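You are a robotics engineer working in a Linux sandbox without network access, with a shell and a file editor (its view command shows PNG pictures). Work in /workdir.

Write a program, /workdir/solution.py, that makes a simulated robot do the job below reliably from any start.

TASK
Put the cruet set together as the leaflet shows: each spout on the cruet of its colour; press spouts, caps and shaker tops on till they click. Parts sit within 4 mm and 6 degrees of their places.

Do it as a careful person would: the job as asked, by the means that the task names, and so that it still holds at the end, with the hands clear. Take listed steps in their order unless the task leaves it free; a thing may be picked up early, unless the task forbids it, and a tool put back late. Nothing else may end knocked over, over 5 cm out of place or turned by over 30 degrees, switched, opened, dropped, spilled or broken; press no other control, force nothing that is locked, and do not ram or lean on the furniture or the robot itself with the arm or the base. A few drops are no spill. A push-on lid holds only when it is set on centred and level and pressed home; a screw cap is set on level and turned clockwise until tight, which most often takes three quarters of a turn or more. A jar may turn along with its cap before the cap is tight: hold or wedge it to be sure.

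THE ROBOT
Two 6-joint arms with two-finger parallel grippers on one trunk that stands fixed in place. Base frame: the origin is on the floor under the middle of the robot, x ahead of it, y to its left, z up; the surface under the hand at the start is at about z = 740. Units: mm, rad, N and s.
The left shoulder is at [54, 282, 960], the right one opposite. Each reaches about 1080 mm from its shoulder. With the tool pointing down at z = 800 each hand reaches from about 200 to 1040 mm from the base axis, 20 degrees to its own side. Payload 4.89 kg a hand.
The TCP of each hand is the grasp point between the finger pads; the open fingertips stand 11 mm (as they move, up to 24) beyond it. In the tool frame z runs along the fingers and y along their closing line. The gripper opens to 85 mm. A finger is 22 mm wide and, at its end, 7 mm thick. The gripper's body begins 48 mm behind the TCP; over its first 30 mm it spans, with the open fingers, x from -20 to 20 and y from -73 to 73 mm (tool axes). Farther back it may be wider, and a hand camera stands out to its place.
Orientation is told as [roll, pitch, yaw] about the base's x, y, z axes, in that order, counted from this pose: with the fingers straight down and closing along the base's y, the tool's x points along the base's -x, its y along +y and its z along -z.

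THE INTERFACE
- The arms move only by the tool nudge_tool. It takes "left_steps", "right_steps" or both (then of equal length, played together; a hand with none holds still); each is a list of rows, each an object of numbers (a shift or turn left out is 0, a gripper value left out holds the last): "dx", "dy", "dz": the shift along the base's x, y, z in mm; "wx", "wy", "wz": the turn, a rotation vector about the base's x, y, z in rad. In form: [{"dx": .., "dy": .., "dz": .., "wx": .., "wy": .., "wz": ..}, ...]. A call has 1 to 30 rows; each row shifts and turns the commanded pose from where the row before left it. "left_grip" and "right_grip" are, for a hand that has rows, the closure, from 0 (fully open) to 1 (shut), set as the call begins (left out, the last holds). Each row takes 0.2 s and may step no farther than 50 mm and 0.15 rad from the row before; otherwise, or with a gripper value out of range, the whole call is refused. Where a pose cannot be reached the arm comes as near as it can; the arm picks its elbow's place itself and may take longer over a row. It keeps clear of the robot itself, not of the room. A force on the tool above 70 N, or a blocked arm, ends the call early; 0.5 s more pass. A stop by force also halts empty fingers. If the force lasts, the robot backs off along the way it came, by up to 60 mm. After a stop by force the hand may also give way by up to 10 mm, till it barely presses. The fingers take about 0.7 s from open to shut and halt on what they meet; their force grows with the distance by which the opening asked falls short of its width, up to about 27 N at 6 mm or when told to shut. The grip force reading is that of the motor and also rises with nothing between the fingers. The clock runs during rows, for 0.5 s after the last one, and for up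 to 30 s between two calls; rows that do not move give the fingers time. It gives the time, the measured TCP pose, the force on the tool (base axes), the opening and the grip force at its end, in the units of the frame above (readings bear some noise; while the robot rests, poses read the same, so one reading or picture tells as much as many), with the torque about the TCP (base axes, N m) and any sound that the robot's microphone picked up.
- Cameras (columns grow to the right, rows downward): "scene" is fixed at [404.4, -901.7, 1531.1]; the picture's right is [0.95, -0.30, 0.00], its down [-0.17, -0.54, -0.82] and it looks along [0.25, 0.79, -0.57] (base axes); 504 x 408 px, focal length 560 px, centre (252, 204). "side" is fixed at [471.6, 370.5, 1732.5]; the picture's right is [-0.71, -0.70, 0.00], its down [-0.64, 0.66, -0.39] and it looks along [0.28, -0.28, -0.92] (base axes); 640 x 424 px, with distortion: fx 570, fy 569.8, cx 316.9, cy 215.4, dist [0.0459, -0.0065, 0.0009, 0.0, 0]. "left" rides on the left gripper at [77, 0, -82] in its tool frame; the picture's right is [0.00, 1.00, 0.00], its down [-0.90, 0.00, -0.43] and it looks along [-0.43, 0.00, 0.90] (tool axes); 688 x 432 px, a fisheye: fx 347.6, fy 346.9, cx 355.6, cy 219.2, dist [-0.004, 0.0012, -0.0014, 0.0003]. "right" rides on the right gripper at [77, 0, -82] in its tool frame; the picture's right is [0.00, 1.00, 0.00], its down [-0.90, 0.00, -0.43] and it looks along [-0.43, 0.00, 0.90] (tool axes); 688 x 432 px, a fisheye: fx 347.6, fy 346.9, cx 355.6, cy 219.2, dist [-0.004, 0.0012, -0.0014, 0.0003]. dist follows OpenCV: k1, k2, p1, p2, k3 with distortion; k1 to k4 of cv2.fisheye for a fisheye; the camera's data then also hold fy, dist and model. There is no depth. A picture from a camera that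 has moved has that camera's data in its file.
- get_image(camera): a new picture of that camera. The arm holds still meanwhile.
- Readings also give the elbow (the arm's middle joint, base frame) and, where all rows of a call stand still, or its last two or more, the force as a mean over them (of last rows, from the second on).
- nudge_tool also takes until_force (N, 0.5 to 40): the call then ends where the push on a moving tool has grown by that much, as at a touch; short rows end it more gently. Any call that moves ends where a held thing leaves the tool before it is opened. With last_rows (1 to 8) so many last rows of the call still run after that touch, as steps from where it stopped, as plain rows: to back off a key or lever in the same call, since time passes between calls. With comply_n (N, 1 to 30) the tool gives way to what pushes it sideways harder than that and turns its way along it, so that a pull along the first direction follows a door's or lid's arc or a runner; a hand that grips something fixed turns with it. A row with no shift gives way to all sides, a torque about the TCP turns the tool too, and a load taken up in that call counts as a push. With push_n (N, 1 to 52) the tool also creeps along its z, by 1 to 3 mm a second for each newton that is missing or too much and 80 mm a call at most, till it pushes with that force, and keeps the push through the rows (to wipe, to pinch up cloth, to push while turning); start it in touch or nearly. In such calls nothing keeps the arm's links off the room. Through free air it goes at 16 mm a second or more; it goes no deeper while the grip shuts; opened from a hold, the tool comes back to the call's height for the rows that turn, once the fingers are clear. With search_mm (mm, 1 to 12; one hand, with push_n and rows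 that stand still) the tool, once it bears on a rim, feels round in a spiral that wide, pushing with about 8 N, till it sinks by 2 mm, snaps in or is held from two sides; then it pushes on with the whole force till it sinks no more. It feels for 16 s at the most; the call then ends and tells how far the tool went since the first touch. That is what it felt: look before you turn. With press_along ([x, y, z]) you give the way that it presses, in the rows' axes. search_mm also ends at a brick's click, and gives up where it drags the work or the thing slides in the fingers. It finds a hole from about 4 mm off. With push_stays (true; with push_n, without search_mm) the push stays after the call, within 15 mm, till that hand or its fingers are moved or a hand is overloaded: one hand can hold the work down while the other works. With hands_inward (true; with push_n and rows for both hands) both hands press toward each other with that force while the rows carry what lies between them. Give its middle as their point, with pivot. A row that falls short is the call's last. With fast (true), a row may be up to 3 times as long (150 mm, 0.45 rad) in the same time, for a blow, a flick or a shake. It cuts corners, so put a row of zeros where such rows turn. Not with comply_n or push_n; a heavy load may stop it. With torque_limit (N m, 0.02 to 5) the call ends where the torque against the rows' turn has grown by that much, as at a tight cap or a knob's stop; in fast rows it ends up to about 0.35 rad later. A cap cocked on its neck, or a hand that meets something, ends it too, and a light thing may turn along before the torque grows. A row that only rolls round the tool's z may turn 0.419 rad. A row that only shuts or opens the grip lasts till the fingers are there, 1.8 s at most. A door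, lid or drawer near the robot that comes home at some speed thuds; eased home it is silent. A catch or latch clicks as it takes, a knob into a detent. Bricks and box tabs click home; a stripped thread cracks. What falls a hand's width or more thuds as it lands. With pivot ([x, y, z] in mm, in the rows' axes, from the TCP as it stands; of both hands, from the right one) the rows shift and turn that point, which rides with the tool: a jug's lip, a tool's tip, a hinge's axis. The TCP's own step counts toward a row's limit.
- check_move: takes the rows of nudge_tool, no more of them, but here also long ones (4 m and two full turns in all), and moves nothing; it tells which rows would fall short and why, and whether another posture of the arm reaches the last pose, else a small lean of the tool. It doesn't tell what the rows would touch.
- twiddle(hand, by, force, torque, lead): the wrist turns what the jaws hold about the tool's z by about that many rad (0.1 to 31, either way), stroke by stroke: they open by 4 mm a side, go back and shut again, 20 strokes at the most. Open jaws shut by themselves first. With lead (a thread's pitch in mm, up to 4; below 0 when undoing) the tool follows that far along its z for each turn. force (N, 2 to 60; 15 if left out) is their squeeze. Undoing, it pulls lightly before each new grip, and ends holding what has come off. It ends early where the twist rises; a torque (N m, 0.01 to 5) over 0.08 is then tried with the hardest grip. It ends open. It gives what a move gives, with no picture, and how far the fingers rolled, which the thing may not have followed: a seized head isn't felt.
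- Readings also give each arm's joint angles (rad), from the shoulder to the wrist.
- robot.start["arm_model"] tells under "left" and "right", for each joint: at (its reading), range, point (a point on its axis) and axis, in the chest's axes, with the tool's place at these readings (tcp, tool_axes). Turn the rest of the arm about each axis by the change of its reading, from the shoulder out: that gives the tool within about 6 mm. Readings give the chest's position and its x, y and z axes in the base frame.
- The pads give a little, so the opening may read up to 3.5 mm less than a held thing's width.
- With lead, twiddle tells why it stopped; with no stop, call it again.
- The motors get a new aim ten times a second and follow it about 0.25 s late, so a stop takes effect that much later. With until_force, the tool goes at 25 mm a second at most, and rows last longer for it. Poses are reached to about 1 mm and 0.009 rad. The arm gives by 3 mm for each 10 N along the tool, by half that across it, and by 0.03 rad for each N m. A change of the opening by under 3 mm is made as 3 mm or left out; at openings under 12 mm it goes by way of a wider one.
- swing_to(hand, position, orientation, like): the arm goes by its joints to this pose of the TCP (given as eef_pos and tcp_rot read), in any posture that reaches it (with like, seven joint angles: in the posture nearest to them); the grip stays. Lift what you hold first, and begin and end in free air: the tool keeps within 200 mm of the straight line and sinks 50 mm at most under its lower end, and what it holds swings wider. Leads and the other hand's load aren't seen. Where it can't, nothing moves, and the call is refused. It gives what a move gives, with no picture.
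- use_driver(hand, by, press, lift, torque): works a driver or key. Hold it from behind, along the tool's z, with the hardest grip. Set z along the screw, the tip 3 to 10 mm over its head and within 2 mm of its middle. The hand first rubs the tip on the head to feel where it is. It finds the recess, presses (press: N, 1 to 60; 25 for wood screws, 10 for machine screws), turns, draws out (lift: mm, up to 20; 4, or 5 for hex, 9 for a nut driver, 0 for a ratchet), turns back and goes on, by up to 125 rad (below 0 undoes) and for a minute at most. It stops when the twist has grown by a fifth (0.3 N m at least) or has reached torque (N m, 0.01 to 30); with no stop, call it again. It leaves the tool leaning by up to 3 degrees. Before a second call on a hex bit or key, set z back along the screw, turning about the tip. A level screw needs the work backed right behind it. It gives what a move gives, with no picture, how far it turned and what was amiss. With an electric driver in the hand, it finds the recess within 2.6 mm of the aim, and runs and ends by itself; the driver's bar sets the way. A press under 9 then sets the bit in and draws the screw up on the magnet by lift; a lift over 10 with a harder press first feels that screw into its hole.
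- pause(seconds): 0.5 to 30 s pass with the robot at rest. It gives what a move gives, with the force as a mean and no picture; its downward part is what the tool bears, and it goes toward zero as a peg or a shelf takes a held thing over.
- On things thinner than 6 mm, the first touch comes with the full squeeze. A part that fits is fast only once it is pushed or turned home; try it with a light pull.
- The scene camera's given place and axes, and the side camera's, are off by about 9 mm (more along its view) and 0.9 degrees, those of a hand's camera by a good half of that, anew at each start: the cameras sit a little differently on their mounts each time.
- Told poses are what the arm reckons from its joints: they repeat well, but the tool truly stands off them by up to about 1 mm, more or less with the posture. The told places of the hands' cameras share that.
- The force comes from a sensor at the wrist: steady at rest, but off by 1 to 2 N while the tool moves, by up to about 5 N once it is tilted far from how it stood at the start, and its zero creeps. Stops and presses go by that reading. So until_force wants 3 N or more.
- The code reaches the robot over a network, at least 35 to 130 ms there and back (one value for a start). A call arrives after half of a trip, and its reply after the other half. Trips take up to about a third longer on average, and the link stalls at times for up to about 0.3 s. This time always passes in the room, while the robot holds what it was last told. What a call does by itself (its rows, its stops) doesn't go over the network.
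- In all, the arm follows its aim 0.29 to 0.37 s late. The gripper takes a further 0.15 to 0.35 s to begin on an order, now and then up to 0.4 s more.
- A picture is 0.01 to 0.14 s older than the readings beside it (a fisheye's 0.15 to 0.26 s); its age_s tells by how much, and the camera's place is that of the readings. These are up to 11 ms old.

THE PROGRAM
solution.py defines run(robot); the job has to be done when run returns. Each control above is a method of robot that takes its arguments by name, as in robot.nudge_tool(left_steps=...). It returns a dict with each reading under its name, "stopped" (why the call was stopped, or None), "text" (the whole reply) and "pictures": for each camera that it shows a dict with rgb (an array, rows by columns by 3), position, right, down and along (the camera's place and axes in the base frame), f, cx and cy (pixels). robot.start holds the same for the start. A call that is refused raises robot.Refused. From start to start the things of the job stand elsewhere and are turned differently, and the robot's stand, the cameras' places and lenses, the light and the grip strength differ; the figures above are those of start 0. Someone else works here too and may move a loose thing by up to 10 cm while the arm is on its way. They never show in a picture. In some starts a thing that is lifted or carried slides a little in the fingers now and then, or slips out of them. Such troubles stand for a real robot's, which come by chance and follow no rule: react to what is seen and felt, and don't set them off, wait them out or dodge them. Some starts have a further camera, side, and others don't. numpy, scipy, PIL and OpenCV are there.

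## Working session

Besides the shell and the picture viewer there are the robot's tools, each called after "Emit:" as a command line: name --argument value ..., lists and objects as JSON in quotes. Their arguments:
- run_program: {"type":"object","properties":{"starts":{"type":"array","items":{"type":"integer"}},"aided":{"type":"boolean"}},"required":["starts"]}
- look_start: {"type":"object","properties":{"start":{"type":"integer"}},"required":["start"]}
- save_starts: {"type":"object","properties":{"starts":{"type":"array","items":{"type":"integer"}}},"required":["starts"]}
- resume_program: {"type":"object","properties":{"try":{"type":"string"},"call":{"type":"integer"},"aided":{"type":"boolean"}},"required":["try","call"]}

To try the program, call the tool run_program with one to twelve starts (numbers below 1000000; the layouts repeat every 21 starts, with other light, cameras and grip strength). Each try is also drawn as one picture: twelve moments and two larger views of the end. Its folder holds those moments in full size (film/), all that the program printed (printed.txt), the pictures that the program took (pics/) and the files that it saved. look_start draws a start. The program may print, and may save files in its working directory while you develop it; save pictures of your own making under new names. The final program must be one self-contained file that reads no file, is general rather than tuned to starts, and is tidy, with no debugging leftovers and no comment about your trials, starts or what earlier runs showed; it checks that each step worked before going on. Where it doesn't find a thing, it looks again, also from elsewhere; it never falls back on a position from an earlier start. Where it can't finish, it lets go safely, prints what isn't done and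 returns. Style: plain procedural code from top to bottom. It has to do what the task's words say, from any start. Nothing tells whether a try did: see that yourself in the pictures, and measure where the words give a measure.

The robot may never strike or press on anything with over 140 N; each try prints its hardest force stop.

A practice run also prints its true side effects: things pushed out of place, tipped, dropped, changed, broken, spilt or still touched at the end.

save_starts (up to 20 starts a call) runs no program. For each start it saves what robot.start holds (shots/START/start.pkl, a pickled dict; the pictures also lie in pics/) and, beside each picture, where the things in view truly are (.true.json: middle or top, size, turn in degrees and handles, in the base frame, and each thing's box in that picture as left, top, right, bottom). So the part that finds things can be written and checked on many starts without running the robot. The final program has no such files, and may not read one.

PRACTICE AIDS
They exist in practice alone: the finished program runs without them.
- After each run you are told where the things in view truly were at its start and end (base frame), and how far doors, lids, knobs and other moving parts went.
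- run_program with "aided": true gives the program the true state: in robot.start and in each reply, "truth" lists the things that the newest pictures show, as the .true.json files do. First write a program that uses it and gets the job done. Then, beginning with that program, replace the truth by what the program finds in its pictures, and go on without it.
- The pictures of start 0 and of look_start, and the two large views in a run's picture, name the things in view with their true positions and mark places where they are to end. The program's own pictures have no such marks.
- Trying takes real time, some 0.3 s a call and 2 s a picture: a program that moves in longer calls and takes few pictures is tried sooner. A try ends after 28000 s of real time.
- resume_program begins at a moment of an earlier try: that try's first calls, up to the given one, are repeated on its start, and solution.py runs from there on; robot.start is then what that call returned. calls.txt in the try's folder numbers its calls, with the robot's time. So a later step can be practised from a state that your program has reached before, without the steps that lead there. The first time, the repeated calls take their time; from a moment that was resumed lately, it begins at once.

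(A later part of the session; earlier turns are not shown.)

```bash
cd /workdir; ls; cat src/a_head.py
```

```text
build.py
dev.py
exp1.py
exp2.py
he0.npy
he6.npy
hooks.py
kin.py
lib0.py
meas.py
mont.py
pics
reach.py
reach2.py
runs
shots
solution.py
src
start0
t1.py
t2.py
tr.py
v
vis0.py
"""Puts the cruet set together in the order of its leaflet, with one arm and that arm's hand camera."""
import cv2
import numpy as np
from scipy.optimize import least_squares
from scipy.spatial.transform import Rotation

# Heights in the base frame (mm).
TABLE = 740.0
TRAY_FLOOR = TABLE + 4
STAND_FLOOR = TABLE + 6
STAND_RIM = TABLE + 46

# A shape is a stack of solids (foot, top, half length, half width, corner radius) over the middle of its foot,
# and a list of level lines (height, half length, half width, corner radius) that show on it.
SHAPES = {
    'stand': ([(0, 46, 93, 65, 0)], [(46, 81, 53, 0)]),
    'tray': ([(0, 15, 130, 150, 18)], []),
    'short': ([(0, 34, 56, 3, 0)], []),
    'long': ([(0, 34, 84, 3, 0)], []),
    'bottle': ([(0, 61.5, 23, 23, 3), (61.5, 76, 16.6, 16.6, 16.6), (76, 87.8, 13.6, 13.6, 13.6)], [(88, 10, 10, 10)]),
    'spout': ([(0, 15.2, 17.8, 17.8, 17.8), (15.2, 22, 8, 8, 8), (22, 32, 3.7, 3.7, 3.7)], []),
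    'top': ([(0, 14.6, 18, 18, 18)], [(16, 16.6, 16.6, 16.6)]),
    'cap': ([(0, 15, 8, 8, 8)], [(16, 7, 7, 7)]),
}

UP = np.array([0.0, 0.0, 1.0])
POINTING_DOWN = np.diag([-1.0, 1.0, -1.0])
CAMERA_PLACE = np.array([77.0, 0.0, -82.0])
CAMERA_AXES = Rotation.from_euler('xz', [-25.47, 90], degrees=True).as_matrix()

state = {}


def turn(vector):
    return Rotation.from_rotvec(vector).as_matrix()


def spin(yaw):
    return turn([0, 0, yaw])


def heading(yaw):
    return np.array([np.cos(yaw), np.sin(yaw), 0.0])


def yaw_of(axes):
    return np.arctan2(axes[1, 0], axes[0, 0])


def tool_axes(yaw, pitch=0.0, roll=0.0):
    return Rotation.from_euler('xyz', [roll, pitch, yaw]).as_matrix() @ POINTING_DOWN


def at_height(point, z):
    return np.array([point[0], point[1], z], float)


def apart(a, b):
    return np.hypot(a[0] - b[0], a[1] - b[1])


def fingertip(opening):
    """How far the fingertips stand beyond the TCP."""
    return np.interp(opening, [0, 9, 17, 34, 43, 51, 69, 85], [24, 24.6, 24.4, 23.3, 22.4, 20.8, 17, 11])
```

```bash
cd /workdir; cat src/b_vision.py src/c_motion.py
```

```text
# ---------------------------------------------------------------- pictures

def make_view(picture, tcp, opening):
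    """A hand camera's picture together with the pose of the tool that it was taken from."""
    told = np.array([picture['right'], picture['down'], picture['along']]).T
    view = dict(picture, tcp=np.array(tcp, float), tool=Rotation.from_matrix(told).as_matrix() @ CAMERA_AXES.T)
    view['image'] = cv2.GaussianBlur(picture['rgb'].astype(np.float32), (0, 0), 0.7)
    view['opening'] = opening
    return mounted(view, state['mount'])


def mounted(view, mount):
    """The view with the camera's shift and turn on its mount taken into account."""
    return dict(view, eye=view['tcp'] + view['tool'] @ (CAMERA_PLACE + CAMERA_AXES @ mount[:3]),
                axes=view['tool'] @ CAMERA_AXES @ turn(mount[3:]))


def project(view, points):
    seen = (points - view['eye']) @ view['axes']
    radius = np.hypot(seen[..., 0], seen[..., 1]) + 1e-9
    angle = np.arctan2(radius, seen[..., 2])
    scale = angle * np.polyval([*view['dist'][3::-1], 1], angle ** 2) / radius
    return seen[..., :2] * scale[..., None] * [view['f'], view['fy']] + [view['cx'], view['cy']]


def sample(image, pixels):
    flat = pixels.reshape(-1, 2).astype(np.float32)
    grid = np.resize(flat, (len(flat) // 1000 + 1, 1000, 2))
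    values = cv2.remap(image, grid, None, cv2.INTER_LINEAR)
    return values.reshape(-1, *image.shape[2:])[:len(flat)].reshape(*pixels.shape[:-1], *image.shape[2:])


def clear_mask(view):
    """1 where the picture shows the room, 0 on its border, outside the lens and on the robot's own fingers."""
    if 'clear' not in view:
        rows, columns = view['rgb'].shape[:2]
        mask = np.zeros((rows, columns), np.uint8)
        cv2.circle(mask, (int(view['cx']), int(view['cy'])), int(view['f'] * 1.02), 1, -1)
        mask[:4] = mask[-4:] = 0
        mask[:, :4] = mask[:, -4:] = 0
        gap, tip = view['opening'] / 2, fingertip(view['opening'])
        for side in (-1, 1):
            for half, inner, outer, back, front in ((11.7, gap - 0.4, gap + 9, tip - 39, tip + 0.5),
                                                    (14, gap + 6, gap + 16, tip - 48, tip - 12),
                                                    (20, min(gap + 2, 22), gap + 36, -62, tip - 46)):
                corners = np.array([[x, side * y, z] for x in (-half, half) for y in (inner, outer)
                                    for z in (back, front)])
                pixels = project(view, view['tcp'] + corners @ view['tool'].T)
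                cv2.fillConvexPoly(mask, cv2.convexHull(np.round(pixels).astype(np.int32)), 0)
        view['clear'] = mask.astype(np.float32)
    return view['clear']


# ---------------------------------------------------------------- fitting shapes to edges

def ring(z, a, b, radius, step):
    """Points round a level rectangle with rounded corners, and the direction of the line at each."""
    pieces = []
    for k, (x, y) in enumerate(((a, b), (b, a), (a, b), (b, a))):
        quarter = spin(k * np.pi / 2).T
        if y > radius:
            points, ways = segment(np.array([x, radius - y, z]), np.array([x, y - radius, z]), step)
            pieces.append((points @ quarter, ways @ quarter))
        if radius > 0:
            count = max(4 if x == radius else 1, int(radius * np.pi / 2 / step))
            angles = (np.arange(count) + 0.5) * np.pi / 2 / count
            c, s = np.cos(angles), np.sin(angles)
            points = np.c_[x - radius + radius * c, y - radius + radius * s, 0 * c + z]
            pieces.append((points @ quarter, np.c_[-s, c, 0 * c] @ quarter))
    return joined(pieces)


def segment(p, q, step):
    length = np.linalg.norm(q - p)
    along = np.linspace(min(2.5, length / 3), length - min(2.5, length / 3), max(2, int(length / step)))
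    way = (q - p) / length
    return p + along[:, None] * way, np.tile(way, (len(along), 1))


def joined(pieces):
    return np.vstack([p for p, _ in pieces]), np.vstack([t for _, t in pieces])


def distance_to(shape, points):
    """How far points in the shape's own frame lie outside it."""
    x, y, z = np.abs(points[..., 0]), np.abs(points[..., 1]), points[..., 2]
    nearest = np.inf
    for foot, top, a, b, radius in SHAPES[shape][0]:
        dx, dy = x - a + radius, y - b + radius
        across = np.hypot(np.maximum(dx, 0), np.maximum(dy, 0)) + np.minimum(np.maximum(dx, dy), 0) - radius
        nearest = np.minimum(nearest, np.maximum(across, np.maximum(foot - z, z - top)))
    return nearest


def hidden(shape, points, eye, margin):
    """Which of the points the shape hides from the eye, all in the shape's own frame."""
    rays = (eye - points) / np.linalg.norm(eye - points, axis=1)[:, None]
    steps = np.r_[1:12:1.5, 12:130:3]
    return distance_to(shape, points[:, None] + rays[:, None] * steps[:, None]).min(1) < margin


def outline(view, shape, place, axes, others=(), step=2.0):
    """The shape's edges that the view can show: points and directions in the shape's own frame."""
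    eye = (view['eye'] - place) @ axes
    solids, lines = SHAPES[shape]
    pieces = [ring(*line, step) for line in lines]
    slant = np.hypot(*eye[:2]) / np.linalg.norm(eye)
    angles = np.linspace(0, 2 * np.pi, 180, endpoint=False) + 0.01
    normals = np.c_[np.cos(angles), np.sin(angles)]
    for foot, top, a, b, radius in solids:
        pieces.append(ring(top, a, b, radius, step))
        if foot == 0:
            pieces.append(ring(foot, a, b, radius, step))
        wall = np.sign(normals) * [a - radius, b - radius] + radius * normals
        facing = ((eye[:2] - wall) * normals).sum(1) > 0
        if slant > 0.2:
            pieces += [segment(np.r_[xy, foot], np.r_[xy, top], step / slant)
                       for xy in wall[facing != np.roll(facing, 1)]]
    points, ways = joined(pieces)
    keep = ~hidden(shape, points, eye, -0.15)
    world = place + points @ axes.T
    for other in others:
        if apart(other['place'], place) < 250:
            keep &= ~hidden(other['shape'], (world - other['place']) @ other['axes'],
                            (view['eye'] - other['place']) @ other['axes'], 1.0)
    keep &= sample(clear_mask(view), project(view, world)) > 0.99
    return points[keep], ways[keep]


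def pixels_and_normals(view, points, ways):
    pixels = project(view, points)
    along = project(view, points + 0.3 * ways) - pixels
    along /= np.linalg.norm(along, axis=-1, keepdims=True) + 1e-9
    return pixels, along[..., ::-1] * [1, -1]


def edge_strength(before, after):
    """From 0 to 1: how clear a step between two colours is."""
    step = np.linalg.norm(after - before, axis=-1) / (8 + 0.04 * np.linalg.norm(after + before, axis=-1))
    return step / (1 + step)


def nearest_edges(view, points, ways, reach):
    """For each point of an outline the best edge within reach (pixels): its pixel, normal and strength."""
    pixels, normals = pixels_and_normals(view, points, ways)
    offsets = np.arange(-reach - 1, reach + 1.01, 0.5)
    line = pixels[:, None] + offsets[:, None] * normals[:, None]
    along = (normals[:, ::-1] * [1, -1])[:, None]
    profile = sum(sample(view['image'], line + k * along) for k in (-1.2, 0, 1.2)) / 3
    slope = np.linalg.norm(profile[:, 2:] - profile[:, :-2], axis=2)
    peaks = (slope[:, 1:-1] >= slope[:, :-2]) & (slope[:, 1:-1] >= slope[:, 2:])
    strength = edge_strength(profile[:, :-4], profile[:, 4:]) * peaks
    best = np.argmax(strength * np.exp(-(offsets[2:-2] / reach) ** 2), axis=1)
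    each = np.arange(len(points))
    a, b, c = (slope[each, best + k] for k in range(3))
    shift = offsets[best + 2] + 0.5 * np.clip((a - c) / (2 * (a - 2 * b + c) - 1e-6), -0.5, 0.5)
    return pixels + shift[:, None] * normals, normals, strength[each, best]


def edge_score(view, points, ways, gap=1.0):
    """The mean strength of the edges right under an outline (or under each of a stack of outlines)."""
    pixels, normals = pixels_and_normals(view, points, ways)
    along = normals[..., ::-1] * [1, -1]
    image = view['image']
    across = edge_strength(sample(image, pixels - gap * normals), sample(image, pixels + gap * normals))
    grain = edge_strength(sample(image, pixels - gap * along), sample(image, pixels + gap * along))
    return ((across - grain) * sample(clear_mask(view), pixels)).mean(-1)


def fit(view, shape, place, axes, spread, others=(), frame=np.eye(3), reaches=(4, 2.5, 1.5)):
    """Lays the shape onto the picture's edges. spread: how far it may shift along and turn about the frame's axes."""
    spread = np.array(spread, float)
    free = spread > 0

    def posed(x):
        change = np.zeros(6)
        change[free] = x * spread[free]
        return place + frame @ change[:3], turn(frame @ change[3:]) @ axes

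    x = np.zeros(free.sum())
    for reach in reaches:
        p, r = posed(x)
        points, ways = outline(view, shape, p, r, others)
        if len(points) < 12:
            return dict(shape=shape, place=p, axes=r, score=0.0, count=len(points))
        edges, normals, strength = nearest_edges(view, p + points @ r.T, ways @ r.T, reach)
        for _ in range(4):
            def misses(y):
                q, s = posed(y)
                return ((project(view, q + points @ s.T) - edges) * normals).sum(1)
            now = misses(x)
            slopes = np.array([misses(x + 1e-3 * e) - now for e in np.eye(len(x))]).T / 1e-3
            weights = strength ** 2 / (1 + (now / (0.3 * reach)) ** 2)
            x = x - np.linalg.solve(slopes.T * weights @ slopes + np.eye(len(x)), slopes.T * weights @ now + x)
    p, r = posed(x)
    return dict(shape=shape, place=p, axes=r, count=len(points),
                score=float(edge_score(view, p + points @ r.T, ways @ r.T)))


def search(view, shape, place, axes, radius, step, yaws=(0.0,), others=()):
    """The pose near this one, shifted and turned on the level, whose outline lies best on the edges."""
    grid = np.arange(-int(radius / step), int(radius / step) + 1) * step
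    shifts = np.array([[x, y, 0] for x in grid for y in grid if np.hypot(x, y) <= radius + 1e-6])
    gap = max(1.0, 0.7 * step * view['f'] / np.linalg.norm(view['eye'] - place))
    best = (-1.0, place, axes)
    for yaw in yaws:
        r = spin(yaw) @ axes
        points, ways = outline(view, shape, place, r, others, step=max(3.0, SHAPES[shape][0][0][2] / 10))
        if len(points) >= 12:
            scores = edge_score(view, place + shifts[:, None] + points @ r.T, ways @ r.T, gap)
            if scores.max() > best[0]:
                best = (scores.max(), place + shifts[scores.argmax()], r)
    return best[1:]


def fit_mount(views, stand):
    """The camera's shift and turn on its mount, from views of the stand. Also gives the median miss in pixels."""
    x = np.r_[state['mount'], np.zeros(4)]
    spread = np.r_[4, 4, 8, 0.01, 0.01, 0.01, 30, 30, 0.5, 0.3]

    def posed(y):
        return stand['place'] + y[6:9], spin(y[9]) @ stand['axes']

    def misses(y):
        p, r = posed(y)
        return np.concatenate([((project(mounted(view, y[:6]), p + points @ r.T) - edges) * normals).sum(1) * strength
                               for view, (points, edges, normals, strength) in zip(views, outlines)] + [y / spread])

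    for lifts, radius in ((np.arange(-15, 16, 3), 16), ([0], 4)):
        outlines = []
        place, axes = posed(x)
        for view in views:
            view = mounted(view, x[:6])
            own = max((fit(view, 'stand', *search(view, 'stand', place + lift * UP, axes, radius, 2, [-0.03, 0, 0.03]),
                           [5, 5, 5, 0.01, 0.01, 0.05]) for lift in lifts), key=lambda found: found['score'])
            points, ways = outline(view, 'stand', own['place'], own['axes'])
            edges = nearest_edges(view, own['place'] + points @ own['axes'].T, ways @ own['axes'].T, 1.5)
            outlines.append((points, *edges))
        for scale in (5, 0.5):
            x = least_squares(misses, x, x_scale=spread, loss='soft_l1', f_scale=scale).x
    return x[:6], posed(x), np.median(np.abs(misses(x)))


# ---------------------------------------------------------------- moving

def reading(name):
    return np.array(state['reply'][f"{state['hand']}_{name}"], float)


def opening():
    return float(reading('gripper_width'))


def measured_pose():
    return reading('eef_pos'), Rotation.from_euler('xyz', reading('tcp_rot')).as_matrix() @ POINTING_DOWN


def posture(place, axes):
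    """For a tool pose: how far the wrist is from the shoulder, the last joint's angle, and the arm's heading."""
    side = 1 if state['hand'] == 'left' else -1
    wrist = place - 242 * axes[:, 2] - state['shoulder']
    bearing = np.arctan2(wrist[1], wrist[0]) + side * np.arcsin(min(1.0, 134 / np.hypot(*wrist[:2])))
    link = np.cross(axes[:, 2], heading(bearing + np.pi / 2))
    link /= np.linalg.norm(link)
    wrist = wrist - 100 * link
    roll = np.arctan2(np.cross(link, axes[:, 0]) @ axes[:, 2], -link @ axes[:, 0])
    return np.hypot(wrist @ heading(bearing), wrist[2]), roll, bearing


def reachable(place, axes, farthest=802):
    distance, roll, _ = posture(place, axes)
    return 150 < distance < farthest and abs(roll) < 2.9


def bearing_at(place):
    """The tool's yaw at which, pointing down at this place, the last joint is in the middle of its range."""
    return posture(at_height(place, 900), POINTING_DOWN)[2]


def send(rows, **options):
    """Plays rows of (shift, turn) and keeps track of the commanded pose. Tells whether all of them ran."""
    hand = state['hand']
    for first in range(0, len(rows), 30):
        part = rows[first:first + 30]
        steps = [dict(zip(('dx', 'dy', 'dz', 'wx', 'wy', 'wz'), map(float, row))) for row in part]
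        state['reply'] = state['robot'].nudge_tool(**{f'{hand}_steps': steps}, **options)
        if state['reply']['stopped'] or 'out of reach' in state['reply']['text']:
            state['place'], state['axes'] = measured_pose()
            return False
        for row in part:
            state['place'], state['axes'] = state['place'] + row[:3], turn(row[3:]) @ state['axes']
    return True


def lean_and_yaw(place, axes):
    """Splits the tool's orientation into a lean (a rotation vector) and a yaw within the last joint's range."""
    pivot = np.cross(-UP, axes[:, 2])
    lean = pivot / (np.linalg.norm(pivot) + 1e-12) * np.arccos(np.clip(-axes[2, 2], -1, 1))
    middle = posture(place, axes)[2] + posture(place, axes)[1]
    return lean, middle + (yaw_of(turn(-lean) @ axes @ POINTING_DOWN) - middle + np.pi) % (2 * np.pi) - np.pi


def rows_through(poses, step=45.0):
    """Rows that take the tool from its commanded pose through these poses in straight lines."""
    rows = []
    place, axes = state['place'], state['axes']
    for goal, goal_axes in poses:
        start = place
        (lean0, yaw0), (lean1, yaw1) = lean_and_yaw(place, axes), lean_and_yaw(goal, goal_axes)
        angle = np.hypot(np.linalg.norm(lean1 - lean0), yaw1 - yaw0)
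        count = int(max(np.linalg.norm(goal - start) / step, angle / 0.125)) + 1
        for s in np.arange(1, count + 1) / count:
            p = start + s * (goal - start)
            r = turn(lean0 + s * (lean1 - lean0)) @ tool_axes(yaw0 + s * (yaw1 - yaw0))
            rows.append(np.r_[p - place, Rotation.from_matrix(r @ axes.T).as_rotvec()])
            place, axes = p, r
    return rows


def move(*poses, step=45.0, still=0, **options):
    """Moves through the poses and rests there for some rows. Tells whether it arrived."""
    arrived = send(rows_through(poses, step) + [np.zeros(6)] * still, **options)
    if arrived and still >= 2 and not options:
        place, axes = measured_pose()
        state['place'] = state['place'] + 0.4 * (place - state['place'])
        state['axes'] = turn(0.3 * Rotation.from_matrix(axes @ state['axes'].T).as_rotvec()) @ state['axes']
    return arrived


def shift(by, **options):
    return move((state['place'] + by, state['axes']), **options)


def set_opening(width):
    send([np.zeros(6)], **{f"{state['hand']}_grip": float(np.clip(1 - width / 85.2, 0, 1))})


def look():
    """A picture from the hand camera. The arm has to be at rest."""
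    picture = state['robot'].get_image(camera=state['hand'])['pictures'][state['hand']]
    return make_view(picture, reading('eef_pos'), opening())


def take_hand(hand):
    state['hand'] = hand
    model = state['robot'].start['arm_model'][hand]
    state['shoulder'] = np.array(state['robot'].start['chest position']) + model['point'][0]
    state['place'], state['axes'] = measured_pose()
```

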